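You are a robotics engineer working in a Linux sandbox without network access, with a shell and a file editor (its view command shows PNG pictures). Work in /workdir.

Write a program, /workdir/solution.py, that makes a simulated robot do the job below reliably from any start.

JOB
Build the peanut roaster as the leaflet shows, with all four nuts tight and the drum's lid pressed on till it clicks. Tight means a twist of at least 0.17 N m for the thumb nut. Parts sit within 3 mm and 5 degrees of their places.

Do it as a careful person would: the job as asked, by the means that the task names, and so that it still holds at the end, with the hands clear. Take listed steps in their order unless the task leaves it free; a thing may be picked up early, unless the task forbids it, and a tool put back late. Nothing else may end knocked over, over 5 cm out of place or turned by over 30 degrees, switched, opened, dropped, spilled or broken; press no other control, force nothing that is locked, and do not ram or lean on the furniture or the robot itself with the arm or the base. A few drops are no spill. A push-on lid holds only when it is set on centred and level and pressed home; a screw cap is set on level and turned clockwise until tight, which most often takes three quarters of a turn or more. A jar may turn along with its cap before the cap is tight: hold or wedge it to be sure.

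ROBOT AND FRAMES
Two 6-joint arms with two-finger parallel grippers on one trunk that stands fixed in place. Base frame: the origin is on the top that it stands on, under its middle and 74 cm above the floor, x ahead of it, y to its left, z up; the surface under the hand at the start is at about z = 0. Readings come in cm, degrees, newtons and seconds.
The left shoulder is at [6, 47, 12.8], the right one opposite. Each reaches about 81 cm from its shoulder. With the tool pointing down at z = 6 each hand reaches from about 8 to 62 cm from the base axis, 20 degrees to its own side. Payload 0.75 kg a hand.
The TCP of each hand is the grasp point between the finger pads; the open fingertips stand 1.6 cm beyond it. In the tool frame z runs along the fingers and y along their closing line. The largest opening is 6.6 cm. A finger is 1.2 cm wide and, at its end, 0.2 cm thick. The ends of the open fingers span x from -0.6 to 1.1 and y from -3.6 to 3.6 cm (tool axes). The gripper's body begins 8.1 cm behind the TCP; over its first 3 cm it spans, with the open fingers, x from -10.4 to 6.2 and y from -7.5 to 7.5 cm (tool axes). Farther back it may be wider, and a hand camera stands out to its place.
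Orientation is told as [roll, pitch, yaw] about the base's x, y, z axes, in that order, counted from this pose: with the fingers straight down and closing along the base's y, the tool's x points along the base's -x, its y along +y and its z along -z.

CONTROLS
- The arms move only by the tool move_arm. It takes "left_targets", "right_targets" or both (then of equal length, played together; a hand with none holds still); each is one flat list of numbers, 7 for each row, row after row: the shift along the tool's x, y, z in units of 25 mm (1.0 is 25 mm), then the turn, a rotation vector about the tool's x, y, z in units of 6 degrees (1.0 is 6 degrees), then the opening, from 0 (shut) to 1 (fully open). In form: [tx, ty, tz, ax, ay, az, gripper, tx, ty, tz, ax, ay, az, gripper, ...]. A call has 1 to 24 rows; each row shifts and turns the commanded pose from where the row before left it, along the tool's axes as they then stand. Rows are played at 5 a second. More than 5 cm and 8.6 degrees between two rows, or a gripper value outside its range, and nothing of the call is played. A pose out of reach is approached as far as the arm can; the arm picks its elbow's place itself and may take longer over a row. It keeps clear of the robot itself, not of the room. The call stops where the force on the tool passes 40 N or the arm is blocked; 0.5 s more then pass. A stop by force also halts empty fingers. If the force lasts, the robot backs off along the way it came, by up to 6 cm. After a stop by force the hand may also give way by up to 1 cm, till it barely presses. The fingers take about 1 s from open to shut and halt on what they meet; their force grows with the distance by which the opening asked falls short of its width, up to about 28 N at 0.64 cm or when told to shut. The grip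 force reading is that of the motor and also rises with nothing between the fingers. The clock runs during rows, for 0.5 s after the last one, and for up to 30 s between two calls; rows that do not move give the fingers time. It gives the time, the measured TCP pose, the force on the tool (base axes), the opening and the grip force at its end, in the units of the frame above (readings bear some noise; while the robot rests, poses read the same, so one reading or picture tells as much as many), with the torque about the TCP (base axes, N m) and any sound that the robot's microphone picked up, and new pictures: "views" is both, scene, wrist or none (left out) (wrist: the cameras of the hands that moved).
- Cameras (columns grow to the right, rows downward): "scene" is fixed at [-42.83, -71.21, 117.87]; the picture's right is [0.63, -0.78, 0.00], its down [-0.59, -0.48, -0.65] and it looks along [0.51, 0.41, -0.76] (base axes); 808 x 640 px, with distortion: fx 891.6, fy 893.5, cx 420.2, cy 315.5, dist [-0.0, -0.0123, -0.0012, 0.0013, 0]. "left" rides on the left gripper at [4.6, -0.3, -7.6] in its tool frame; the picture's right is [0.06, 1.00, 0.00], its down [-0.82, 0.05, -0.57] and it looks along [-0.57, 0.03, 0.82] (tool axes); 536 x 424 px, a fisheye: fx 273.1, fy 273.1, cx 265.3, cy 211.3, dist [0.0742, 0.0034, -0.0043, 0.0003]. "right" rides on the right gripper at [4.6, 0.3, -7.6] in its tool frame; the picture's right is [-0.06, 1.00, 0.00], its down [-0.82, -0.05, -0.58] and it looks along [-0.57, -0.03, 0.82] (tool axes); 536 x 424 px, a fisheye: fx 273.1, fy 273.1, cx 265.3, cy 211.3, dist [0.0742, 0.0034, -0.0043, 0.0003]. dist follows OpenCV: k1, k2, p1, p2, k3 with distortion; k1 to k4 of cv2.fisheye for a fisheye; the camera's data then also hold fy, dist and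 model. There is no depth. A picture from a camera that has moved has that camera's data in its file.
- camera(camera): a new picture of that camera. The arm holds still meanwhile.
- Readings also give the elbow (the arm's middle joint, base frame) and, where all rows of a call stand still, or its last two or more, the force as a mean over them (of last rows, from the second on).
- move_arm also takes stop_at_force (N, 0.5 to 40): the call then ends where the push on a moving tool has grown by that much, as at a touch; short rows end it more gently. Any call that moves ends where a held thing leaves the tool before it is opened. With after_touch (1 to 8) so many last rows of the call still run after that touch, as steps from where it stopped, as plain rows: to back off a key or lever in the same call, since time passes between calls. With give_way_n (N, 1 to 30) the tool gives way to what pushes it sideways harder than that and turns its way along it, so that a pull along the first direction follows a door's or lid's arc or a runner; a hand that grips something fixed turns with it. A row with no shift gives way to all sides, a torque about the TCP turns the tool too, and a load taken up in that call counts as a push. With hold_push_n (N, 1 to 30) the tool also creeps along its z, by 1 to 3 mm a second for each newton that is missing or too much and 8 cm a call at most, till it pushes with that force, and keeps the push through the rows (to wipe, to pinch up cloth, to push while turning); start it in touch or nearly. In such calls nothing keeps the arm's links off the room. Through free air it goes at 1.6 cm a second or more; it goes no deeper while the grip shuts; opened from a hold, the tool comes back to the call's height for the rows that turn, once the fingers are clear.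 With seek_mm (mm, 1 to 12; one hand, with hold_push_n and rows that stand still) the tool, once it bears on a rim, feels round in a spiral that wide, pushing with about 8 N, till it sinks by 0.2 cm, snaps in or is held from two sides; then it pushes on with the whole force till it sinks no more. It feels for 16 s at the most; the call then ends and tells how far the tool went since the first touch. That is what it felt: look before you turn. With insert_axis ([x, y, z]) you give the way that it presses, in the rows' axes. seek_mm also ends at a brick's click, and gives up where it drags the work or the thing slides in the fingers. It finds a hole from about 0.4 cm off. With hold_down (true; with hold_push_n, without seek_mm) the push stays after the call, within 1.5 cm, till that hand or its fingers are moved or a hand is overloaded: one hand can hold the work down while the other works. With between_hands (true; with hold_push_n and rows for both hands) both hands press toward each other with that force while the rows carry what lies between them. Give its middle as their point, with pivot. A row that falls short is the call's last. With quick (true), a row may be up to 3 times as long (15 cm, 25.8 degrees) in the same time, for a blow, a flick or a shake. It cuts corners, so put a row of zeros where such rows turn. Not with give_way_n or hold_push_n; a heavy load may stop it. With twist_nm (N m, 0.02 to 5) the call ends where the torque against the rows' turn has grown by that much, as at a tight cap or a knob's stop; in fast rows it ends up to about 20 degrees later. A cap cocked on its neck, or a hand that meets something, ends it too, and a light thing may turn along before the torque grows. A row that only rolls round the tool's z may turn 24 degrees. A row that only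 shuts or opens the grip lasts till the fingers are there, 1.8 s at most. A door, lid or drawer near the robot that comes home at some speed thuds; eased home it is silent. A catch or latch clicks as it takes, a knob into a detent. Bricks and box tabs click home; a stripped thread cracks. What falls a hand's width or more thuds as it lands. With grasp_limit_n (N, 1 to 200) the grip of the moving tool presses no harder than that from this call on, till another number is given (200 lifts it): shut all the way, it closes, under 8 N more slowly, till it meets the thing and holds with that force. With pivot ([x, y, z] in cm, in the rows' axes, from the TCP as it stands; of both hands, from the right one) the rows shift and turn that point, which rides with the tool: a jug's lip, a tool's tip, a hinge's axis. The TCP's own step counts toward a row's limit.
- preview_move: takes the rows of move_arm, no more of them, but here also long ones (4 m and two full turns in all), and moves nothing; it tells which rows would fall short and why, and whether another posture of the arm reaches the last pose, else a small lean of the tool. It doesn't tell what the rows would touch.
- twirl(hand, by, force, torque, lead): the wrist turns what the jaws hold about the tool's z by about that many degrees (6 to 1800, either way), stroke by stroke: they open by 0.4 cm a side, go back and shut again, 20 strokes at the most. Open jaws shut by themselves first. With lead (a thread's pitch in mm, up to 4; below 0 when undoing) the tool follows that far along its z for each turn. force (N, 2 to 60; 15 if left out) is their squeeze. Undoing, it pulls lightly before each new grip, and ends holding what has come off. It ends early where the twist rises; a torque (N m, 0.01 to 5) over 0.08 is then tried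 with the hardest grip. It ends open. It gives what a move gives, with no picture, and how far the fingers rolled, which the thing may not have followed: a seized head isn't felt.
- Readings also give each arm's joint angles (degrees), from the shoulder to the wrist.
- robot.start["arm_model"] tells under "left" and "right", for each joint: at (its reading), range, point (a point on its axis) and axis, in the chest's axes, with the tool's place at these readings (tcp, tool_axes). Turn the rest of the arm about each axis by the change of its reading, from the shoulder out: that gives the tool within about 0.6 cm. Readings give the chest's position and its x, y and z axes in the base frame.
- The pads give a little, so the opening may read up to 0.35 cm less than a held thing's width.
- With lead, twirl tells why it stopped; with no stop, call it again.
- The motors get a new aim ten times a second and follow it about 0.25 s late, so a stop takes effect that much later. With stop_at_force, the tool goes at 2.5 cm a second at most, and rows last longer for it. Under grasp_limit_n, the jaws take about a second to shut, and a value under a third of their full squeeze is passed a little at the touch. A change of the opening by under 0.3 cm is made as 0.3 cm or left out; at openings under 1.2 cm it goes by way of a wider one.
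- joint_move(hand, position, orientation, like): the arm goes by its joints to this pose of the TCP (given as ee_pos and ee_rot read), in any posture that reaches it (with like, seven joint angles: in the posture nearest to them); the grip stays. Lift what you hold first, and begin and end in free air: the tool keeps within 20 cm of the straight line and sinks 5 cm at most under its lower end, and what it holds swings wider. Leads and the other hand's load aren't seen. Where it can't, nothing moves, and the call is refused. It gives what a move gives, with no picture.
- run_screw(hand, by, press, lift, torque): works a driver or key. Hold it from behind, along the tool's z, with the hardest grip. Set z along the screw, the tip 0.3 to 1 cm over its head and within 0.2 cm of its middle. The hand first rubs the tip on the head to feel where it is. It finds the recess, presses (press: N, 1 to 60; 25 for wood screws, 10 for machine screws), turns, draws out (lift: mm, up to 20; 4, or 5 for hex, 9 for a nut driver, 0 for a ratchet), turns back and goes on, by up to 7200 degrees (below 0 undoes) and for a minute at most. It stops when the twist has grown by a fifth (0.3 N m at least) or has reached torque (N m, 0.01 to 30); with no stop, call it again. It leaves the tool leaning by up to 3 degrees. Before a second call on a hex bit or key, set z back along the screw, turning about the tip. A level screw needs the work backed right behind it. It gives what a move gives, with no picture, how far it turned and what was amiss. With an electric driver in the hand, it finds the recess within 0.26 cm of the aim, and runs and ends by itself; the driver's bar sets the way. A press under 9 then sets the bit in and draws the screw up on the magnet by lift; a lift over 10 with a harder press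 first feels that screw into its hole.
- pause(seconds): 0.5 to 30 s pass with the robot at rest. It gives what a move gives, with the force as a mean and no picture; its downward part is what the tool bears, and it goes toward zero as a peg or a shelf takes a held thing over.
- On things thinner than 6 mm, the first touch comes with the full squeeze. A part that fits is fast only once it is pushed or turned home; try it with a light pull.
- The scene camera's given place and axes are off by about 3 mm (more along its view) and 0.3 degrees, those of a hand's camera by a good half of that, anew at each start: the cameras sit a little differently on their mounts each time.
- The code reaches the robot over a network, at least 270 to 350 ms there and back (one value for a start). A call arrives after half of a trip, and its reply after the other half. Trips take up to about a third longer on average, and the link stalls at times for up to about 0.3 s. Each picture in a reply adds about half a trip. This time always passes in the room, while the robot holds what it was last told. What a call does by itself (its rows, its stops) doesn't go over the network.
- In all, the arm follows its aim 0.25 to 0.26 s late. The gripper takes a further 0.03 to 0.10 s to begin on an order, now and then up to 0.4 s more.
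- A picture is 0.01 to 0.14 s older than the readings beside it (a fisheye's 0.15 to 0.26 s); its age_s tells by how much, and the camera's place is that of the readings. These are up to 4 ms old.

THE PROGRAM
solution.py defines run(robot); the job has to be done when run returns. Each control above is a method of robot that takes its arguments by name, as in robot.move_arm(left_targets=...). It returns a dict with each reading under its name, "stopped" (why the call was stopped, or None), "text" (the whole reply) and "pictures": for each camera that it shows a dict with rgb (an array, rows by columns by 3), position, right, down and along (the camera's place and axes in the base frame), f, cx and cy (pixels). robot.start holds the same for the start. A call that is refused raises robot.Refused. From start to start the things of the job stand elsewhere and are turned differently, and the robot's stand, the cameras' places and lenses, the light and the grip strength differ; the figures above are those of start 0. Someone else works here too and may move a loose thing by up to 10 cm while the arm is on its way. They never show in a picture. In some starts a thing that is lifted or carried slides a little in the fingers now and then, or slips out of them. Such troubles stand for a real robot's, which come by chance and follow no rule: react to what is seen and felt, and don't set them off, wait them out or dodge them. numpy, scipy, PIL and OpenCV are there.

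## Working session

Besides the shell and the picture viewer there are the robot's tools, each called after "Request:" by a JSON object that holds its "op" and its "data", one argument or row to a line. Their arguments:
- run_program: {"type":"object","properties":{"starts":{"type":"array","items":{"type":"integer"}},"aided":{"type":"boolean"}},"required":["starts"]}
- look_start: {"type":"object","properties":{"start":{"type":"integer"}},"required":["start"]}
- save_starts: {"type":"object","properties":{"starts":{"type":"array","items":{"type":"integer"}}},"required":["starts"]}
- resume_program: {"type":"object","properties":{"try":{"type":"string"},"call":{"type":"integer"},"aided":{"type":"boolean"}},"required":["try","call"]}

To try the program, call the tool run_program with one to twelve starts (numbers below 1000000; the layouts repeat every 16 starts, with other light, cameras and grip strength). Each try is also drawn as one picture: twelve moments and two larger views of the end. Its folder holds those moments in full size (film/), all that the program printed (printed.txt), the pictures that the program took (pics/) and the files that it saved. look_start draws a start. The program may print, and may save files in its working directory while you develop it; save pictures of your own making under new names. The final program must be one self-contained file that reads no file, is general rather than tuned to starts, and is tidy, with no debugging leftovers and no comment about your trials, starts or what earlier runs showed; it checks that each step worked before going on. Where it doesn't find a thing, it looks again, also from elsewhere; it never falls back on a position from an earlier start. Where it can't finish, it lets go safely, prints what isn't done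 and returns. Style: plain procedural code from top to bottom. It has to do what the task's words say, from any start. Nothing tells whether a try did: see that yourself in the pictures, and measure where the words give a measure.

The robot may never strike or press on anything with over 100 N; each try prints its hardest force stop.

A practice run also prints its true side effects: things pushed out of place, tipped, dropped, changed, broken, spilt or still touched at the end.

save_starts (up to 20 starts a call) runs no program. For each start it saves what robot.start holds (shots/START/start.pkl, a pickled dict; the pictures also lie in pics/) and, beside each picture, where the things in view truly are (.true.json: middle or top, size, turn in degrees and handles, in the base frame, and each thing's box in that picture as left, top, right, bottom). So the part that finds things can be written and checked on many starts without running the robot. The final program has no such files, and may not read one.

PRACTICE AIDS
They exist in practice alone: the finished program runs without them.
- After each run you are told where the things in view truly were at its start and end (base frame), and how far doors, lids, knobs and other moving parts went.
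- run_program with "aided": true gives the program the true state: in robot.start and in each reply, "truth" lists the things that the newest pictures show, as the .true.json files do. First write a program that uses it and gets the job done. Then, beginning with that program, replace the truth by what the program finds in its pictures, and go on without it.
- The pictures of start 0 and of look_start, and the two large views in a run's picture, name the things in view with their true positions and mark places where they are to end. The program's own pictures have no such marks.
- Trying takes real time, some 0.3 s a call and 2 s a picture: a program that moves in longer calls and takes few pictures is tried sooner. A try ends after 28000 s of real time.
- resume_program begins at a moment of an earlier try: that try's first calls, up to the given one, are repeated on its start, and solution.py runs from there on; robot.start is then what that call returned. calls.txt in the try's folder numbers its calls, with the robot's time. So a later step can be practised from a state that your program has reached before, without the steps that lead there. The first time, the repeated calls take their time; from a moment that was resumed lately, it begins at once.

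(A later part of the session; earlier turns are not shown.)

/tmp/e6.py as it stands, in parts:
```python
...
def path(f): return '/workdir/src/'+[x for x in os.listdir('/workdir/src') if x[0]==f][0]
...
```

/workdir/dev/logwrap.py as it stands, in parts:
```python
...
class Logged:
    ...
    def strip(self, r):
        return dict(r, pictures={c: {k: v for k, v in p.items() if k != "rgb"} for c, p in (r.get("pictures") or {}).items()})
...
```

```bash
cd /workdir && cat src/k_build.py src/z_run.py
```

```text
# ---------------------------------------------------------------- the nuts

NUT_UP, NUT_DOWN, PITCH = 7.6, 6.98, 0.1
NUT_OPEN, NUT_LIGHT = 3.3, 2.0
TIGHT = 0.3
ROLL = np.array([0, 0, 0, 0, 0, 1.0])


def work_wrist(hand, steps):
    """Send the hand through pairs of a change of its joint aims and an opening; raises Trouble at a stop."""
    arm, rows = ARMS[hand], []
    for change, opening in steps:
        rows += [*np.round(pose_step(inv(tool_at(hand, arm["aim"])) @ tool_at(hand, arm["aim"] + change)) / ROW_UNITS, 7), opening / OPEN]
        arm.update(aim=arm["aim"] + change, opening=opening)
    if call("move_arm", views="none", **{hand + "_targets": [float(number) for number in rows]})["stopped"]:
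        lose_aim(hand)
        raise Trouble("the %s hand was stopped at a nut" % hand)


def twist_now(hand):
    """The torque against a clockwise turn, in N m."""
    return ROBOT["reply"][hand + "_ft_torque"][2]


def turning_grasp(nut):
    """The hand and the tool pose that can best turn the nut, with the fingers closing across the bridge."""
    over = pose(nut["pose"][:3, 3] + 2.2 * UP) @ spin(z=heading(base()["pose"][:3, 0]))
    choices = [(hand, over @ spin(z=yaw) @ pose(turn=DOWN) @ shift(x=-0.2)) for hand in HANDS for yaw in (90, -90)]

    def effort(choice):
        tools = np.array([choice[1] @ spin(z=side * 45) for side in (-1, 1)])
        return strain(choice[0], tools).sum()

    return min(choices, key=effort)


def centre_on(hand, nut, height):
    """Look at the nut between the open fingers, and lean the wrist till the pads face its middle."""
    for _ in range(4):
        nut["pose"] = shift(z=height - nut["pose"][2, 3]) @ nut["pose"]
        if not look_at_part(hand, nut, [0.3, 0.3, 0.02, 1, 1, 1], 0.5):
            raise Trouble("the nut is not between the fingers")
        tool, turn = tool_now(hand), np.zeros(6)
        target = pose(nut["pose"][:3, 3] + 2.0 * UP - 0.25 * tool[:3, 0], tool[:3, :3])
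        miss = miss_from(target, tool)[:3]
        state(hand, nut, "c")
        if norm(miss) > 1.2 or angle_between(tool[:3, 2], -UP) > 6:
            raise Trouble("the hand has strayed from the nut")
        miss[2] *= abs(miss[2]) > 0.15
        if norm(miss) < 0.13:
            return
        turn[[1, 3, 4]] = np.linalg.solve(joint_effects(hand, target, np.eye(4))[:3, [1, 3, 4]], -0.8 * miss)
        work_wrist(hand, [(turn / 2, NUT_OPEN)] * 2)


def light_stroke(hand):
    """Turn the nut a quarter with a light grip; gives the wrist's roll and the twist at the end."""
    work_wrist(hand, [(-22.5 * ROLL, NUT_OPEN)] * 2 + [(0, NUT_LIGHT)] + [(22.5 * ROLL, NUT_LIGHT)] * 4)
    return 45, twist_now(hand)


def firm_stroke(hand):
    """Turn the nut in small steps with the hardest grip, no farther than till it is tight; gives the wrist's roll and the highest twist."""
    work_wrist(hand, [(-20 * ROLL, NUT_OPEN)] * 2 + [(0, 0)])
    if width_now(hand) < 1.8:
        raise Trouble("the fingers missed the nut")
    roll, twists = -40, [0]
    while roll < (30 if twists[-1] < 0.15 else 44) and twists[-1] < TIGHT:
        step = 15 if twists[-1] < 0.1 else 7 if twists[-1] < 0.2 else 4
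        work_wrist(hand, [(step * ROLL, 0)])
        roll, twists = roll + step, twists + [twist_now(hand)]
    note("  firm", roll, np.array(twists), width_now(hand), ROBOT["heard"])
    return roll, max(twists)


def screw_down(hand, nut, height):
    """Run the nut down from this height and draw it tight; gives the twist once two firm strokes in a row have found it so."""
    roll, twist, tight = 0, 0, 0
    for stroke in range(48):
        firm = height < NUT_DOWN + 0.9 * PITCH or twist > 0.15
        work_wrist(hand, [(0, NUT_OPEN)] * 2 + [(-roll / 3 * ROLL, NUT_OPEN)] * 3)
        if firm or stroke % 3 == 0:
            centre_on(hand, nut, height)
        roll, twist = firm_stroke(hand) if firm else light_stroke(hand)
        height, tight = max(height - PITCH / 4, NUT_DOWN), tight + 1 if firm and twist > 0.25 else 0
        if tight == 2:
            return twist
    return None


def state(hand, nut, tag):
    r = ROBOT["reply"]
    note(tag, apply(inv(tool_now(hand)), nut["pose"][:3, 3])[:2], tool_now(hand)[2, 3] - 1.5, "lead", (ARMS[hand]["aim"] - read_joints(hand))[5], "Tz", r[hand + "_ft_torque"][2], "w", width_now(hand), r[hand + "_finger_force"],
         [(t["foot_top_z"][0], t["yaw"]) for t in r.get("truth") or [] if "nut" in t["name"] and norm(t["centre"] - nut["pose"][:3, 3]) < 3], [(t["centre"][:2], t["yaw"]) for t in r.get("truth") or [] if "base" in t["name"]], [l for l in r["text"].split("\n") if "heard" in l])


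def measure_nut(nut, views):
    """Find how high the nut sits on its stud."""
    nut.pop("seat", None)
    register(views, [(SHAPES["nut"], nut["pose"])])
    starts = [base()["pose"] @ shift(*nut["meant"][:2, 3], height) for height in (NUT_DOWN, 7.3, NUT_UP)]
    fit = max((refit(views, nut, (0.08, 0.08, 0.3, 1, 1, 1), start) for start in starts), key=lambda fit: fit["score"])
    note("NUT HEIGHT", fit["pose"][2, 3], fit["score"])
    if fit["score"] < 0.25:
        mark_lost(nut)
        raise Trouble("the nut is not on its stud")
    nut.update(pose=fit["pose"], seat=inv(base()["pose"]) @ fit["pose"], height=np.clip(fit["pose"][2, 3] - 0.1, NUT_DOWN, NUT_UP))


def tighten(nut):
    """Screw a nut that sits on its stud tight, and see that it has gone down."""
    hand, tool = turning_grasp(nut)
    make_way(hand, [joints_to(hand, tool)])
    ARMS[hand]["opening"] = NUT_OPEN
    travel(hand, joints_to(hand, shift(z=4.5) @ tool))
    try:
        if not reach_for(hand, nut, {"frame": inv(nut["pose"]) @ tool}, 3 * UP):
            raise Trouble("the fingers did not get round the nut")
        twist = screw_down(hand, nut, nut.pop("height", NUT_UP))
    finally:
        set_fingers(hand, NUT_OPEN)
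        rise(hand, 6)
        measure_nut(nut, both_views())
    if nut["seat"][2, 3] > NUT_DOWN + 0.3:
        measure_nut(nut, close_views(nut))
    if nut["seat"][2, 3] > NUT_UP - 0.15:
        mark_lost(nut)
        nut.update(doubts=2, height=NUT_UP)
        raise Trouble("the nut has not taken the thread")
    if not twist or nut["seat"][2, 3] > NUT_DOWN + 0.36:
        raise Trouble("the nut is not yet tight")
    print("A nut is down and tight, at %.2f N m." % twist)


# ---------------------------------------------------------------- the lid

LID_SEAT = shift(z=5.15)


def has_snapped():
    return "snap" in ROBOT["heard"] or "click" in ROBOT["heard"]


def press_lid(hand, target):
    """Press the lid on, harder and harder, while keeping it over the axle; tells whether it snapped in."""
    drift = np.zeros(2)
    for depth in np.arange(0.5, 4.6, 0.4):
        pressed = move(hand, [joints_to(hand, tool_for(hand, target @ shift(*-drift, -depth)))], 0.4)
        note("  press", depth, offset(hand, target), force_now(hand), ROBOT["heard"], drum_truth())
        if has_snapped() or not pressed or norm(force_now(hand)) > 35:
            break
        drift = np.clip(drift + 0.8 * offset(hand, target)[:2], -1, 1)
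    move(hand, [joints_to(hand, tool_for(hand, shift(z=-0.2) @ target))], 0.8)
    if has_snapped():
        roll_upright(hand, 30)
    return has_snapped()


def drum_truth():
    T = {t["name"]: t for t in ROBOT["reply"].get("truth") or []}
    d, b = T.get("roasting drum"), T.get("roaster base")
    return [d["tilt"], round(float(spin(z=b["yaw"])[:3, 0] @ np.subtract(d["centre"], b["centre"]) - 3.1), 2)] if d and b else []


def the_drum():
    return next(thing for thing in WORLD["things"] if thing["kind"] == "drum")


def drum_upright():
    """The pose of the drum in its bearings, with the neck straight up."""
    along = unit(the_drum()["pose"][:3, 0])
    across = unit(np.cross(UP, along))
    return pose(the_drum()["pose"][:3, 3], np.c_[along, across, np.cross(along, across)])


def drum_roll(point):
    """How far the drum is rolled where its lid is at this point."""
    _, across, up = apply(inv(drum_upright()), point)
    return np.degrees(np.arctan2(-across, up))


def fit_drum(views):
    """Find how the bare drum is rolled in its bearings; gives the roll."""
    drum = the_drum()
    fits = {roll: refit(views, drum, (0.2, 0.2, 0.1, 6, 0.5, 0.5), drum["pose"] @ spin(x=roll), 4) for roll in range(-42, 43, 6)}
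    drum["pose"] = fits[max(fits, key=lambda roll: fits[roll]["score"] - 0.001 * abs(roll))]["pose"]
    return drum_roll(apply(drum["pose"], 5 * UP))


def by_its_crank(drum, views):
    """The drum's pose, turned end for end if the views show its crank at the other end."""
    frames, blockers = [drum["pose"], drum["pose"] @ spin(z=180)], blockers_near(known_but(drum), drum["pose"][:3, 3], 12)
    scores = [fit_shape(views, CRANK, frame, (0.1, 0.1, 0.1, 1, 0.5, 0.5), blockers, (2, 1.5, 1, 1))["score"] for frame in frames]
    return frames[int(scores[1] > max(scores[0], 0.25))]


def right_drum(drum):
    """Roll the bare drum upright in its bearings, by its neck."""
    roll = drum_roll(apply(drum["pose"], 5 * UP))
    for _ in range(4):
        note("DRUM", roll, drum_truth())
        plan = plan_for(drum, targets_for("drum", drum_upright()))
        if abs(roll) < 3 or plan["cost"] == np.inf:
            break
        axle = drum_upright()
        if take(drum, plan):
            hand, start = plan["hand"], drum_roll(apply(drum["pose"], 5 * UP))
            rolls = np.linspace(0, drum_roll(apply(plan["target"], 5 * UP)) - start, 8)
            tools = [shift(z=-0.15) @ axle @ spin(x=each) @ inv(axle) @ tool_now(hand) for each in rolls]
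            move(hand, joints_to(hand, np.array(tools)), 1.0)
            let_go(plan)
        check_seated(drum, drum["meant"])
        roll = drum_roll(apply(drum["pose"], 5 * UP))
    if abs(roll) > 10:
        raise Trouble("the drum does not stand upright")


def drum_under(frame):
    """The pose of the drum in its bearings where its lid has this pose."""
    return drum_upright() @ shift(x=(inv(drum_upright()) @ frame)[0, 3]) @ spin(x=drum_roll(frame[:3, 3]))


def find_lid_on_drum(lid, views):
    """Find the lid, and by it how the drum lies; tells whether the lid shows on the neck."""
    drum, shape = the_drum(), SHAPES["lid"]
    register(views, [(shape, lid["pose"])])
    maps = [evidence(view, "brass", known_but(drum, lid)) for view in views]
    slid = [slide_jointly(views, maps, shape, drum_upright() @ spin(x=roll) @ LID_SEAT, 0.6, [0]) for roll in range(-60, 61, 6)]
    fits = [fit_shape(views, shape, drum_under(frame) @ LID_SEAT, (0.3, 0.3, 0.1, 2, 1, 1)) for frame in best_poses(slid, 4)]
    fit = max(fits, key=lambda each: each["score"] + 0.3 * colour_fit(views, maps, shape, each["pose"]))
    if fit["score"] < 0.3:
        return False
    lid["pose"] = fit["pose"]
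    drum["pose"] = refit(views, drum, (0.2, 0.1, 0.1, 1, 0.5, 0.5), drum_under(lid["pose"]), 3)["pose"]
    note("  lid", fit["score"], (inv(drum["pose"]) @ lid["pose"])[0, 3])
    drum["pose"] = drum_under(lid["pose"])
    drum["seat"], lid["pose"] = inv(base()["pose"]) @ drum["pose"], drum["pose"] @ LID_SEAT
    return True


def drum_miss(lid):
    """By its lid, how far the drum lies from the middle between its bearings, and how far it is rolled."""
    carried_along()
    return (inv(base()["pose"]) @ lid["pose"])[0, 3], drum_roll(lid["pose"][:3, 3])


def roll_upright(hand, swing):
    """By the lid's knob, roll the drum upright and to the middle, so that its axle lies against one side of the bearings.

    With its lid the drum is top-heavy, and would else roll through the bearings' play.
    """
    lid, drift = ARMS[hand]["held"]["part"], 0
    carried_along()
    find_lid_on_drum(lid, both_views())
    axle, ARMS[hand]["held"]["grip"] = drum_upright(), inv(tool_now(hand)) @ lid["pose"]
    along, rolled = drum_miss(lid)
    note("  before", along, rolled, drum_truth())
    tool = shift(x=-along) @ spin(x=-rolled) @ inv(axle) @ tool_now(hand)
    side = min((-1, 1), key=lambda way: strain(hand, axle @ spin(x=-way * swing) @ tool))

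    def roll_through(rolls):
        drums = [shift(-drift, -0.12 * side * max(roll - 2, 0), -0.15) @ spin(x=side * min(roll, 2)) for roll in rolls]
        move(hand, joints_to(hand, axle @ np.array(drums) @ tool), 1.0)

    roll_through(np.r_[np.linspace(0, -swing, 6), np.linspace(-swing, -10, 5)])
    for roll in (-7, -4, *range(-2, 10)):
        along, rolled = drum_miss(lid)
        note("  roll", side, along, side * rolled, drum_truth(), force_now(hand))
        if side * rolled > 1.2:
            break
        drift = np.clip(drift + 0.7 * along, -0.5, 0.5)
        roll_through([roll])


def measure_lid(lid):
    """Find how the drum lies, and see that the lid is on its neck, in doubt from other sides too."""
    lid.pop("seat", None)
    if not find_lid_on_drum(lid, both_views()) and not find_lid_on_drum(lid, close_views(lid)):
        mark_lost(lid)
        raise Trouble("the lid is not on the drum")
    note("LID", *drum_miss(lid), drum_truth())
    lid["seat"] = inv(base()["pose"]) @ lid["pose"]


def settle_drum(lid):
    """See that the drum stays upright and in the middle with its lid on, and else set it so."""
    for number in range(6):
        call("pause", seconds=3)
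        measure_lid(lid)
        along, rolled = drum_miss(lid)
        if abs(along) < 0.15 + 0.02 * number and abs(rolled) < 3.5 + 0.2 * number:
            print("The lid has clicked home; the drum lies %.1f mm and %.0f degrees from its place." % (10 * abs(along), abs(rolled)))
            return
        plan = plan_for(lid, [nearest_target("lid", drum_upright() @ LID_SEAT, lid["pose"])], False)
        if number < 5 and plan["cost"] < np.inf and take(lid, plan):
            roll_upright(plan["hand"], 30 + 3 * number)
            let_go(plan)
    print("The drum does not stay upright in the middle of its bearings.")


# ---------------------------------------------------------------- the job


def beside_slots(kind):
    """How a panel lies from its seat where one of its ends, or both, stand beside the posts."""
    ends = ((1, 0), (0, 1), (1, 1), (-1, 0), (0, -1), (-1, -1))
    return [shift(y=0.57 * (one + two)) @ spin(z=np.degrees(0.57 * (one - two) / HALF_SPANS[kind])) for one, two in ends]


def sits_right(part, seat, views):
    """Whether the views show the part in its seat; if so it counts as mounted from now on."""
    kind = part["kind"]
    register(views, [(SHAPES[kind], part["pose"])])
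    part["pose"] = target = nearest_target(kind, seat_now(kind, seat, views), part["pose"])
    if kind == "drum":
        target = target @ spin(x=-drum_roll(apply(target, 5 * UP))) @ spin(x=fit_drum(views))
        part["pose"] = by_its_crank(part, views)
    fit = refit(views, part, LOOSELY)
    others = [refit(views, part, LOOSELY, target @ wrong) for wrong in beside_slots(kind)] if kind in PANELS else []
    fit = max([fit] + others, key=lambda each: each["score"] + 0.05 * (each is fit))
    in_view = shift(z=4.5 * (kind in PANELS))
    part["pose"], miss = fit["pose"], pose_step(inv(target @ in_view) @ fit["pose"] @ in_view)
    note("RESULT", kind, fit["score"], round(fit["length"]), miss)
    farthest, most_turned = {"drum": (0.5, 5), "nut": (0.5, 10)}.get(kind, (0.25, 5))
    if fit["score"] < (0.35 if kind in PANELS else 0.3) or norm(miss[:3]) > farthest or norm(miss[3:]) > most_turned:
        return False
    on_base = inv(base()["pose"]) @ fit["pose"]
    part.update(seat=on_base, meant=seat if kind == "drum" else nearest_target(kind, seat, on_base))
    return True


def check_seated(part, seat):
    """Look at a part that has been let go, in doubt from other sides too, and raise Trouble unless it sits in its seat."""
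    part.pop("seat", None)
    if not sits_right(part, seat, both_views()) and not sits_right(part, seat, close_views(part)):
        mark_lost(part)
        raise Trouble("the %s does not sit right" % part["kind"])


def is_home(hand, seat, watched):
    """Whether the cameras show the held part in its seat."""
    miss = offset(hand, observe(hand, seat, watched))
    return norm(miss[:2]) < 0.4 and miss[2] < min(0.45, ENTRY[ARMS[hand]["held"]["part"]["kind"]])


def insert(part, plan, seat):
    """Set a held part into its seat and let go."""
    hand, kind = plan["hand"], part["kind"]
    aimed, watched = approach(hand, plan, seat)
    ROBOT["heard"], home = "", False
    try:
        target = feel_in(hand, seat, aimed, watched)
        if target is not None and kind == "lid":
            home = press_lid(hand, target)
        elif target is not None:
            home = push_home(hand, target) and (kind in PANELS or is_home(hand, seat, watched))
    finally:
        if not home and ARMS[hand]["held"]:
            rise(hand, max(ENTRY[kind] + 3 - offset(hand, aimed)[2], 2))
        elif not home:
            rise(hand, LIFT + 1)
    if not home:
        raise Trouble("the %s did not go in" % kind)
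    let_go(plan)
    if kind != "lid":
        part["pose"] = target
        check_seated(part, seat)


def lies_in_seat(part, seat):
    """Whether a loose part near its seat is to be taken as sitting in it; the lid has to have been heard to snap in."""
    kind = part["kind"]
    frame = drum_under(part["pose"]) @ LID_SEAT if kind == "lid" else base()["pose"] @ seat
    miss = pose_step(inv(nearest_target(kind, frame, part["pose"])) @ part["pose"])
    screwed = kind == "nut" and -0.9 < miss[2] < -0.2
    miss[2] *= not screwed
    part["doubts"] = part.get("doubts", 0) + 1
    return norm(miss[:3]) < 0.4 and norm(miss[3:]) < 10 and (has_snapped() if kind == "lid" else screwed or part["doubts"] % 3 > 0)


def next_in_turn(kind, seat):
    """The loose parts to choose from: one that lies at the seat, else those on the roaster, else all of the kind."""
    find_lost(kind)
    places = [(part, apply(inv(base()["pose"]), middle_of(part))) for part in loose_parts(kind)]
    at_seat = [part for part, place in places if norm(place - apply(seat, SHAPES[kind]["middle"])) < 2.5]
    on_roaster = [part for part, place in places if np.all(np.abs(place[:2]) < [10.5, 7.5])]
    return at_seat or on_roaster or loose_parts(kind)


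def next_leg(kind, seat):
    """Take a part of this kind one leg of its way to the seat; gives the part once it sits there."""
    targets = targets_for(kind, base()["pose"] @ seat)
    part = next((arm["held"]["part"] for arm in ARMS.values() if arm["held"]), None)
    if part is None:
        parts = next_in_turn(kind, seat)
        if lies_in_seat(parts[0], seat):
            parts[0]["meant"], views = seat, close_views(parts[0])
            if kind == "nut":
                measure_nut(parts[0], views)
            elif kind != "lid":
                check_seated(parts[0], seat)
            return parts[0]
        part, plan = easiest(parts, targets)
        if part is None:
            note("DRAG", kind)
            return drag(parts[0])
        note("PICK", kind, plan["hand"], part["pose"][:3, 3], plan["cost"], "final" if plan.get("final") else "handover" if "meeting" in plan else "stopover", "w", plan["grasp"]["width"])
        pick(part, plan)
    held = ARMS[holder_of(part)]["held"]
    plan = plan_for(part, targets) if part["kind"] == kind and held["failures"] < 7 else {"cost": np.inf}
    if plan["cost"] == np.inf:
        set_aside(holder_of(part))
    elif "meeting" in plan:
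        hand_over(part, plan)
    elif plan["final"]:
        insert(part, plan, seat)
        return part
    else:
        put_down(part, plan)
    return None


def mount(kind, seat):
    """Bring a part of this kind to the seat and make it fast, trying again after each mishap."""
    part, finish = None, {"nut": tighten, "drum": right_drum, "lid": settle_drum}.get(kind, lambda part: None)
    unseen = 0
    for _ in range(30):
        try:
            part = part if part and "seat" in part else next_leg(kind, seat)
            if part:
                return finish(part)
        except (Trouble, ValueError) as trouble:
            note("TROUBLE", trouble)
            print("Mishap: %s." % trouble)
            dump()
            for arm in ARMS.values():
                if arm["held"]:
                    arm["held"]["failures"] += 0.4 if "has slid" in str(trouble) else 1
            unseen += "to be seen" in str(trouble)
            if unseen > 1:
                raise
    raise Trouble("no %s could be fitted" % kind)


def plan_clearing(part):
    """A way to set a small part down in the open where the growing roaster would hinder the hand that takes it, else None."""
    kinds, seats = zip(*seats_in_order())
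    turn = kinds.index(part["kind"])
    picks, cost, known = picks_of(part, part["pose"]), pick_cost(part, part["pose"]), WORLD["things"]
    WORLD["things"] = known + [{"kind": kind, "pose": base()["pose"] @ seat} for kind, seat in zip(kinds[:turn], seats)]
    plan = {"cost": np.inf}
    if pick_cost(part, part["pose"]) > cost + 1.5:
        plan = plan_stopover(part, picks, targets_for(part["kind"], base()["pose"] @ seats[turn]))
    WORLD["things"] = known
    return plan if plan["cost"] < np.inf else None


def clear_round_base():
    """Move the small parts that lie too near the base, while it is still bare."""
    for part in known_but():
        for _ in range(2 if part["kind"] in ("nut", "bearing", "lid") else 0):
            try:
                find_lost(part["kind"])
                plan = plan_clearing(part) if not part.get("lost") and norm(middle_of(part) - base()["pose"][:3, 3]) < 24 else None
                if plan:
                    note("CLEAR", part["kind"], plan["hand"], part["pose"][:3, 3], plan["cost"], plan["target"][:3, 3])
                    pick(part, plan)
                    put_down(part, plan)
                break
            except Trouble:
                note("TROUBLE", "while clearing:", __import__("sys").exc_info()[1])
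                clear_hands()


def lower_and_leave(hand):
    """Lower the held part straight down till it meets something, and let go."""
    part, tool = ARMS[hand]["held"]["part"], tool_now(hand)
    height = apply(part["pose"], SHAPES[part["kind"]]["corners"])[:, 2].min()
    move(hand, line(hand, tool, shift(z=-height) @ tool), 0.5, stop_at_force=10)
    give_up(hand)


def clear_hands():
    """Put down what is still held and take both arms out of the way."""
    for hand in HANDS:
        for attempt in range(5):
            try:
                if ARMS[hand]["held"] and attempt < 3:
                    set_aside(hand)
                elif ARMS[hand]["held"]:
                    lower_and_leave(hand)
                travel(hand, PARK * SIGNS[hand])
                break
            except Trouble as trouble:
                print("While clearing the %s hand: %s." % (hand, trouble))


def run(robot):
    connect(robot)
    steps = seats_in_order()
    try:
        survey()
        clear_round_base()
        while steps:
            mount(*steps[0])
            steps.pop(0)
    except Trouble as trouble:
        print("Stopped because %s. Not done: %s." % (trouble, ", ".join(kind for kind, _ in steps)))
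    clear_hands()
```

```bash
cd /workdir && cat src/e_move.py dev/picrun.py; cat /tmp/blur.py
```

```text
# ---------------------------------------------------------------- moving and looking

OPEN = 6.6
ROW_UNITS = np.array([2.5, 2.5, 2.5, 6.0, 6.0, 6.0])
JOINT_AXES = (2, 1, 1, 2, 1, 2)
LINK_WEIGHTS = ((1, 0.8, 20.0), (3, 0.7, 18.0), (5, 0.9, 9.0))
JOINT_GIVE = np.array([0.0, 0.014, 0.011, 0.07, 0.07, 0.0])
JOINT_DRAG = np.array([0.07, 0.3, 0.3, 0.15, 0.2, 0.2])
SIGNS = {"left": np.array([-1, 1, 1, -1, 1, -1]), "right": np.ones(6)}

ROBOT = {"heard": ""}
ARMS = {}
WORLD = {"things": [], "edge": 57.0, "wall": 59.5, "bumps": 0}


class Trouble(Exception):
    """A step did not work."""


def connect(robot):
    ROBOT.update(link=robot, reply=robot.start)
    for hand in HANDS:
        tool, lens = read_tool(robot.start, hand), robot.start["pictures"][hand]
        told = inv(tool) @ camera_pose(lens)
        ARMS[hand] = {"aim": joints_for(hand, tool), "opening": OPEN, "errors": arm_errors(hand, np.zeros(18)),
                      "held": None, "told mount": told, "mount": told, "way": np.zeros(6), "lag": np.zeros(6), "astray": False,
                      "optics": make_view(lens)}


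def call(name, **arguments):
    try:
        ROBOT["reply"] = getattr(ROBOT["link"], name)(**arguments)
    except ROBOT["link"].Refused as refusal:
        for hand in HANDS:
            if hand + "_targets" in arguments:
                lose_aim(hand)
        raise Trouble("the robot refused: %s" % refusal) from refusal
    ROBOT["heard"] += "".join(said for said in ROBOT["reply"]["text"].split("\n") if said.startswith("heard"))
    return ROBOT["reply"]


def read_joints(hand):
    return joints_for(hand, read_tool(ROBOT["reply"], hand))


def tool_now(hand):
    return true_tool(ARMS[hand]["errors"], hand, read_joints(hand))


def width_now(hand):
    return ROBOT["reply"][hand + "_grip_width"]


def force_now(hand):
    return np.array(ROBOT["reply"][hand + "_ft_force"])


def joints_to(hand, tools):
    return readings_for(ARMS[hand]["errors"], hand, tools)


def aim_view(view):
    """Give the view the camera's pose and the parts of the robot in sight, as they follow from its joint readings."""
    view.update(robot=[], covered={})
    for hand, (q, width) in view["postures"].items():
        tool = true_tool(ARMS[hand]["errors"], hand, q)
        view["robot"] += finger_frames(tool, width)
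        if hand == view["hand"]:
            view.update(tool=tool, camera=tool @ ARMS[hand]["mount"])
        elif view["hand"] is None or norm(tool[:3, 3] - tool_at(view["hand"], view["postures"][view["hand"]][0])[:3, 3]) < 40:
            view["robot"] += [(PALM, tool)] + [link[:2] for link in link_bodies(hand, q) if view["hand"] is None]
    return view


def view_from(hand, picture):
    postures = {each: (read_joints(each), width_now(each)) for each in HANDS}
    if hand:
        postures[hand] = joints_for(hand, camera_pose(picture) @ inv(ARMS[hand]["told mount"])), width_now(hand)
    camera = None if hand else WORLD.get("scene", camera_pose(picture))
    return aim_view(dict(make_view(picture), hand=hand, postures=postures, camera=camera))


def look(hand):
    """A new view from the hand's camera, or with None from the scene camera."""
    return view_from(hand, ROBOT["link"].camera(camera=hand or "scene")["pictures"][hand or "scene"])


def droop(hand, q, way):
    """How far the joints come to rest from their aim, under their load and after turning this way."""
    frames = joint_frames(hand, q)
    load = np.zeros(6)
    for link, weight, reach in LINK_WEIGHTS:
        centre = frames[link][:3, 3] + reach * frames[link][:3, 2]
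        for joint in range(link + 1):
            arm, axis = centre - frames[joint][:3, 3], frames[joint][:3, JOINT_AXES[joint]]
            load[joint] += weight * (arm[0] * axis[1] - arm[1] * axis[0])
    sag = JOINT_GIVE * load
    return sag - (JOINT_DRAG + 0.4 * np.abs(sag)) * way


def short_rows(hand, start, corners, stride=4.6, turn=8.3):
    """Joint poses through the corners that lie no more than a row apart."""
    rows = []
    for corner in corners:
        count = 1
        while True:
            steps = [start + (corner - start) * i / count for i in range(count + 1)]
            tools = [tool_at(hand, q) for q in steps]
            moves = np.array([pose_step(inv(a) @ b) for a, b in zip(tools, tools[1:])])
            excess = max(norm(moves[:, :3], axis=1).max() / stride, norm(moves[:, 3:], axis=1).max() / turn)
            if excess <= 1:
                break
            count = max(count + 1, int(count * excess))
        rows += steps[1:]
        start = corner
    return rows


def drive(paths, stride=4.6, **options):
    """Send each hand in paths through its joint aims; tells whether they all ran without a stop."""
    paths = {hand: short_rows(hand, ARMS[hand]["aim"], corners, stride, min(8.3, 4 * stride)) for hand, corners in paths.items()}
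    count = max(map(len, paths.values()))
    for first in range(0, count, 24):
        targets = {}
        for hand, path in paths.items():
            arm, rows = ARMS[hand], []
            for q in (path + path[-1:] * count)[first:min(first + 24, count)]:
                rows += [*(pose_step(inv(tool_at(hand, arm["aim"])) @ tool_at(hand, q)) / ROW_UNITS), arm["opening"] / OPEN]
                arm["aim"] = q
            targets[hand + "_targets"] = [float(number) for number in rows]
        reply = call("move_arm", views="none", **targets, **options)
        if reply["stopped"] or "out of reach" in reply["text"]:
            for hand in paths:
                lose_aim(hand)
            return False
    return True


def lose_aim(hand):
    """Note that the robot has changed the arm's aim by itself."""
    ARMS[hand].update(aim=read_joints(hand), astray=True, lag=np.zeros(6))


def regain_aim(hand):
    """Set the arm's aim anew, to where it stands in free air."""
    arm, q = ARMS[hand], read_joints(hand)
    aim = q - droop(hand, q, np.zeros(6))
    tool = tool_at(hand, aim)
    try:
        call("joint_move", hand=hand, position=tool[:3, 3].tolist(), like=ROBOT["reply"][hand + "_joint angles"],
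             orientation=Rotation.from_matrix(tool[:3, :3] @ DOWN).as_euler("xyz", degrees=True).tolist())
    except Trouble:
        arm["aim"] = aim
        return
    arm.update(aim=aim, astray=False)


def move(hand, corners, stride=4.6, learnt=True, **options):
    """Take the arm through these joint readings, allowing for its droop and, if learnt, for how it lagged at its last rest."""
    arm, last, aims = ARMS[hand], read_joints(hand), []
    for q in corners:
        arm["way"] = np.where(np.abs(q - last) > 0.1, np.sign(q - last), arm["way"])
        aims.append(q - droop(hand, q, arm["way"]) - learnt * arm["lag"])
        last = q
    return drive({hand: aims}, stride, **options)


def learn_lag(hand, share=1.0):
    """Note how far the arm, at rest in free air, stands from where its droop would have it."""
    arm, q = ARMS[hand], read_joints(hand)
    arm["lag"] = arm["lag"] + share * (q - arm["aim"] - droop(hand, q, arm["way"]) - arm["lag"])


def line(hand, start, end, step=1.5):
    """Joint readings that take the tool straight from one pose to another."""
    change = pose_step(inv(start) @ end)
    count = int(max(norm(change[:3]) / step, norm(change[3:]) / 8)) + 1
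    corners = joints_to(hand, np.array([start @ step_pose(change * (i + 1) / count) for i in range(count)]))
    if not np.all((corners > JOINT_LOW - 8) & (corners < JOINT_HIGH + 3)) or wall_room(hand, corners).min() < -0.5:
        raise Trouble("out of the %s arm's reach" % hand)
    return list(corners)


def set_fingers(hand, opening):
    ARMS[hand]["opening"] = float(np.clip(opening, 0, OPEN))
    return drive({hand: [ARMS[hand]["aim"]]})
"""views of a final-build run, rebuilt from its saved pictures alone"""
exec(open('/workdir/dev/replay.py').read())
import json
class Pics:
    def __init__(s,name):
        s.name=name;s.P={}
        for f in sorted(glob.glob(f'/workdir/runs/{name}/pics/*.json'),key=lambda f:int(os.path.basename(f).split('_')[0])):
            n,c=os.path.basename(f)[:-5].split('_')
            if '.' not in c: s.P[int(n),c]=dict(json.load(open(f)),file=f[:-4]+'png')
        first=pickle.load(open('/workdir/shots/%s/start.pkl'%name.split('start')[1],'rb'));connect(Fake(first))
    def pic(s,n):
        (c,p),=[(c,p) for (k,c),p in s.P.items() if k==n]
        return c,dict(p,rgb=cv2.imread(p['file'])[:,:,::-1].copy())
    def view(s,n,width=6.6,other=None):
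        c,p=s.pic(n);post={}
        for h in HANDS:
            k=min((k for k,cc in s.P if cc==h),key=lambda k:abs(k-n) if k<=n+1 else 999+k)
            post[h]=(joints_for(h,camera_pose(s.P[k,h])@inv(ARMS[h]['told mount'])),width)
            if other is not None and h!=c: post[h]=(other*SIGNS[h],6.6)
        hand=None if c=='scene' else c
        return aim_view(dict(make_view(p),hand=hand,postures=post,n=n,camera=None if hand else WORLD.get('scene',camera_pose(p))))
    def list(s,a,b): print('; '.join('%d%s %s'%(n,c[0],np.round(p['position']).astype(int).tolist() if c!='scene' else '') for (n,c),p in s.P.items() if a<=n<=b))
    def survey(s,fresh=False):
        f=f'/tmp/sv_{s.name}.pkl';last=min(n for n,c in s.P if c=='scene' and n)
        s.views=[s.view(n) for n,c in s.P if 0<n<last];scene=s.view(last,other=PARK)
        if os.path.exists(f) and not fresh:
            w,arms,hues=pickle.load(open(f,'rb'));WORLD.update(w);TABLE_HUES.update(hues)
            for h in HANDS: ARMS[h].update(arms[h])
            s.views=[aim_view(v) for v in s.views]+[s.view(last,other=PARK)]
            return
        global find_base
        frame=calibrate(s.views,scene);s.views.append(scene)
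        find_base=lambda:(s.views,frame)
        survey()
        pickle.dump((WORLD,{h:{k:ARMS[h][k] for k in('mount','errors')} for h in HANDS},TABLE_HUES),open(f,'wb'))
def things():
    for t in WORLD['things']: print(t['kind'],middle_of(t).round(1),'%.0f'%heading(t['pose'][:3,0]),'tilt %.0f'%angle_between(t['pose'][:3,2],UP),'%.2f %.2f'%(t.get('merit',0),t.get('score',0)),t.get('lost',''))
import glob,cv2,numpy as np,os
def sigma(rgb):
    g=np.sqrt(rgb.astype(np.float32)/255+0.02).mean(2)
    def mag(s):
        t=cv2.GaussianBlur(g,(0,0),s);return np.hypot(cv2.Sobel(t,-1,1,0),cv2.Sobel(t,-1,0,1))/8
    a,b=mag(0.6),mag(2.0)
    m=(a>=cv2.dilate(a,np.ones((3,3)))*0.93)&(b>np.percentile(b,95))
    noise=1.48*np.median(np.abs(g-cv2.GaussianBlur(g,(0,0),1.5)))
    return np.median(a[m]/b[m]),np.median(a[m]),noise*100,np.median(g)
for d in sorted(glob.glob('runs/03[12]_*'))+sorted(glob.glob('shots/*'),key=lambda s:int(s[6:]))[:17]:
    print(os.path.basename(d).ljust(12),'  |  '.join('%s ratio %.2f slope %.3f noise %.2f lvl %.2f'%(c[0],*sigma(cv2.imread(f'{d}/pics/000_{c}.png'))) for c in('left','right','scene')))
```

```bash
cd /workdir && cat dev/replay.py dev/sub.py dev/final.py; ls runs | tail -12; cat runs/032_start81/printed.txt; cat runs/032_start82/printed.txt
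```

```text
"""load a run's views and a dump; all src loaded"""
import glob,pickle,os,sys
for _f in sorted(glob.glob('/workdir/src/[a-y]_*.py')): exec(open(_f).read())
exec(open('/workdir/dev/state.py').read())
_t=open('/workdir/dev/load.py').read().split('\n',2)[2];exec(_t)
np.set_printoptions(suppress=True,linewidth=220,precision=2)
VERB=[1]
def note(*w):
    if VERB[0]: print(*[("%.2f"%x) if isinstance(x,float) else x for x in w])
class Run:
    def __init__(s,name):
        s.d=f'/workdir/runs/{name}';s.L=pickle.load(open(s.d+'/log.pkl','rb'));s.files={}
        fs={c:sorted(glob.glob(f'{s.d}/pics/*_{c}.png'),key=lambda f:int(os.path.basename(f).split('_')[0])) for c in ('left','right','scene')}
        first=s.L['start']
        if not fs['left']:
            first=pickle.load(open('/workdir/shots/%d/start.pkl'%(int(name.split('start')[1])%16),'rb'));fs={c:['']*9999 for c in fs}
        elif 'left' in first['pictures'] and first['time']<0.2:
            for c,p in first['pictures'].items(): p['rgb']=cv2.imread(fs[c].pop(0))[:,:,::-1].copy()
        else:
            first=pickle.load(open('/workdir/shots/%s/start.pkl'%name.split('start')[1],'rb'))
            for c in fs:
                k=sum(c in (r.get('pictures') or {}) for _,_,r in s.L['calls']);fs[c]=fs[c][len(fs[c])-k:]
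        last=s.L['start'];s.replies={0:last}
        for i,(nm,kw,r) in enumerate(s.L['calls']):
            if 'time' in r: last=r
            s.replies[i+1]=last
            for c,p in (r.get('pictures') or {}).items(): s.files[i+1]=(c,p,fs[c].pop(0),r)
        connect(Fake(first));DEVLOG['calls']=s.L['calls']
    def dump(s,n):
        w,arms,hues,r=pickle.load(open(f'{s.d}/dump_{n}.pkl','rb'))
        WORLD.update(w);TABLE_HUES.update(hues)
        for h in HANDS: ARMS[h].update(arms[h])
        ROBOT['reply']=s.replies[n]
    def at(s,n): ROBOT['reply']=s.replies[n]
    def view(s,n):
        c,p,f,r=s.files[n];p=dict(p,rgb=cv2.imread(f)[:,:,::-1].copy());s.at(n)
        return dict(view_from(None if c=='scene' else c,p),n=n,truth=r.get('truth'))
    def truth(s,n,word):
        for k in range(n,0,-1):
            t=[t for t in s.L['calls'][k-1][2].get('truth') or [] if word in t['name']]
            if t: return t
DEVLOG={'calls':[]}
def save(name,ims,cols=None):
    cols=cols or len(ims);ims=list(ims)+[np.zeros_like(ims[0])]*(-len(ims)%cols)
    cv2.imwrite(f'/workdir/viz/{name}.png',np.vstack([np.hstack(ims[i:i+cols]) for i in range(0,len(ims),cols)])[:,:,::-1])
def from_checkpoint(R,n):
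    R.at(n);w,arms,hues,lens,tag=pickle.load(open(state_key(),'rb'));WORLD.update(w);TABLE_HUES.update(hues)
    for h in HANDS: ARMS[h].update(arms[h])
_o=open('/workdir/dev/off.py').read();exec(_o[_o.index('def draw'):_o.index('def topview')])
def sub(f,a,b,n=1):
    f='/workdir/src/'+[x for x in __import__('os').listdir('/workdir/src') if x[0]==f][0] if len(f)==1 else f
    s=open(f).read();assert s.count(a)>=1,(f,a);open(f,'w').write(s.replace(a,b) if n==0 else s.replace(a,b,n))
"""Builds the final file from src: final.py <out>"""
import glob,re,sys,ast
text=''.join(open(f).read() for f in sorted(glob.glob('/workdir/src/[a-z]_*.py')))
tree=ast.parse(text);lines=text.split('\n');drop=set()
for node in ast.walk(tree):
    if isinstance(node,ast.Expr) and isinstance(node.value,ast.Call) and getattr(node.value.func,'id','') in ('note','state','dump','checkpoint'):
        drop|=set(range(node.lineno-1,node.end_lineno))
    if isinstance(node,ast.FunctionDef) and node.name in ('state','drum_truth'):
        drop|=set(range(node.lineno-1,node.end_lineno+2))
text='\n'.join(l for i,l in enumerate(lines) if i not in drop)
tree=ast.parse(text)
open(sys.argv[1],'w').write(text)
import builtins
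top={n.name for n in tree.body if isinstance(n,(ast.FunctionDef,ast.ClassDef))}
for n in tree.body:
    if isinstance(n,ast.Assign): top|={x.id for t in n.targets for x in ast.walk(t) if isinstance(x,ast.Name) and isinstance(x.ctx,ast.Store)}
    if isinstance(n,(ast.Import,ast.ImportFrom)): top|={(a.asname or a.name) for a in n.names}
loads=[x.id for x in ast.walk(tree) if isinstance(x,ast.Name) and isinstance(x.ctx,ast.Load)]
print('unused globals',sorted(t for t in top if t not in loads and t!='run'))
for f in tree.body:
    if isinstance(f,ast.FunctionDef):
        st={x.id for x in ast.walk(f) if isinstance(x,ast.Name) and isinstance(x.ctx,ast.Store)}|{x.arg for x in ast.walk(f) if isinstance(x,ast.arg)}|{x.name for x in ast.walk(f) if isinstance(x,(ast.FunctionDef,ast.ExceptHandler)) and x.name and x is not f}
        ld={x.id for x in ast.walk(f) if isinstance(x,ast.Name) and isinstance(x.ctx,ast.Load)}
        if st-ld-{'_'}: print('unused in',f.name,st-ld-{'_'})
        if ld-st-top-set(dir(builtins)): print('UNDEFINED in',f.name,ld-st-top-set(dir(builtins)))
        if st&top: print('shadows in',f.name,st&top)
print(len(text.split('\n')),'lines; longest',max(map(len,text.split('\n'))),'over 140:',sum(len(l)>140 for l in text.split('\n')),[w for w in ('truth','pickle','open(','note(') if w in text])
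031_start72
031_start73
032_start74
032_start75
032_start76
032_start77
032_start78
032_start79
032_start80
032_start81
032_start82
032_start83
Mishap: the short has slid in the fingers.
Mishap: the short has slid in the fingers.
A nut is down and tight, at 0.43 N m.
A nut is down and tight, at 0.33 N m.
A nut is down and tight, at 0.38 N m.
A nut is down and tight, at 0.42 N m.
Mishap: the lid was not where it had been seen.
The lid has clicked home; the drum lies 0.5 mm and 1 degrees from its place.
A nut is down and tight, at 0.38 N m.
A nut is down and tight, at 0.36 N m.
Mishap: the nut was not where it had been seen.
A nut is down and tight, at 0.33 N m.
Mishap: the nut slipped out.
Mishap: the nut was not where it had been seen.
A nut is down and tight, at 0.42 N m.
The lid has clicked home; the drum lies 0.2 mm and 0 degrees from its place.
```

```bash
cd /workdir && sed -n 1030,1075p runs/032_start81/calls.txt | cut -c1-200; ls runs/032_start81 runs/032_start81/film; ls runs/032_start81/pics | wc -l
```

```text
1030 1751.0 s move_arm
1031 1752.8 s move_arm
1032 1758.0 s move_arm
1033 1762.3 s move_arm
1034 1765.8 s move_arm
1035 1767.2 s move_arm
1036 1767.5 s camera
1037 1768.0 s camera
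1038 1771.0 s move_arm
1039 1773.2 s move_arm
1040 1774.6 s move_arm
1041 1775.8 s move_arm
1042 1776.2 s camera
1043 1776.6 s camera
1044 1778.9 s move_arm
1045 1780.7 s move_arm
1046 1781.0 s camera
1047 1781.5 s camera
1048 1787.2 s move_arm
1049 1787.6 s camera
1050 1789.5 s move_arm
1051 1791.0 s move_arm
1052 1791.3 s camera
1053 1792.8 s move_arm
1054 1794.0 s move_arm
1055 1795.8 s move_arm
1056 1796.9 s joint_move
1057 1798.3 s move_arm
1058 1798.6 s camera
1059 1801.6 s move_arm
1060 1802.0 s camera
1061 1805.5 s move_arm
1062 1805.8 s camera
1063 1806.3 s camera
1064 1816.4 s move_arm
1065 1816.7 s camera
1066 1820.3 s move_arm
1067 1820.6 s camera
1068 1824.2 s move_arm
1069 1824.5 s camera
1070 1825.0 s camera
1071 1837.3 s move_arm
1072 1837.6 s camera
1073 1840.0 s move_arm
1074 1840.3 s camera
1075 1842.3 s move_arm
runs/032_start81:
calls.txt
film
film.png
pics
printed.txt
solution.py

runs/032_start81/film:
00_0s.png
01_56s.png
02_160s.png
03_260s.png
04_385s.png
05_525s.png
06_772s.png
07_955s.png
08_1176s.png
09_1451s.png
10_1806s.png
11_1998s.png
738
```

```bash
cd /workdir && cat > dev/callpics.py <<'E'
"""callpics.py run first last [cols]: the pictures taken between two calls"""
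import sys,glob,os,cv2,numpy as np,json
run,a,b=sys.argv[1],int(sys.argv[2]),int(sys.argv[3]);cols=int(sys.argv[4]) if len(sys.argv)>4 else 3
calls=[int(l.split()[0]) for l in open(f'/workdir/runs/{run}/calls.txt') if l.strip().endswith('camera')]
fs=sorted(glob.glob(f'/workdir/runs/{run}/pics/*.png'),key=lambda f:int(os.path.basename(f).split('_')[0]))[3:]
ims=[]
for c,f in zip(calls,fs):
    if a<=c<=b:
        im=cv2.resize(cv2.imread(f),(536,424));cv2.putText(im,'%d %s'%(c,os.path.basename(f)[:-4]),(5,20),0,0.6,(0,0,255),2);ims.append(im)
        print(c,os.path.basename(f),np.round(json.load(open(f[:-3]+'json'))['position'],1))
ims+=[ims[0]*0]*(-len(ims)%cols)
cv2.imwrite('/workdir/viz/cp.png',np.vstack([np.hstack(ims[i:i+cols]) for i in range(0,len(ims),cols)]))
E
python dev/callpics.py 032_start81 1049 1080
```

```text
1049 1109_left.png [14.4 37.4 17.9]
1052 1112_left.png [14.5 36.8 11.5]
1058 1118_left.png [14.2 40.7 26.6]
1060 1120_left.png [ 7.1 22.4 21. ]
1062 1122_left.png [30.7 31.  21.1]
1063 1123_scene.png [-38.5 -88.8 105.5]
1065 1125_left.png [22.7 30.7 26.8]
1067 1127_left.png [ 5.5 28.4 19.2]
1069 1129_left.png [22.8 50.2 23.6]
1070 1130_scene.png [-38.5 -88.8 105.5]
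1072 1132_left.png [25.  47.7 35. ]
1074 1134_left.png [31.9 49.  31.4]
1076 1136_left.png [51.8 51.4 27.7]
1078 1138_left.png [41.8 39.  33.8]
1080 1140_left.png [26.1 27.3 30.9]
```

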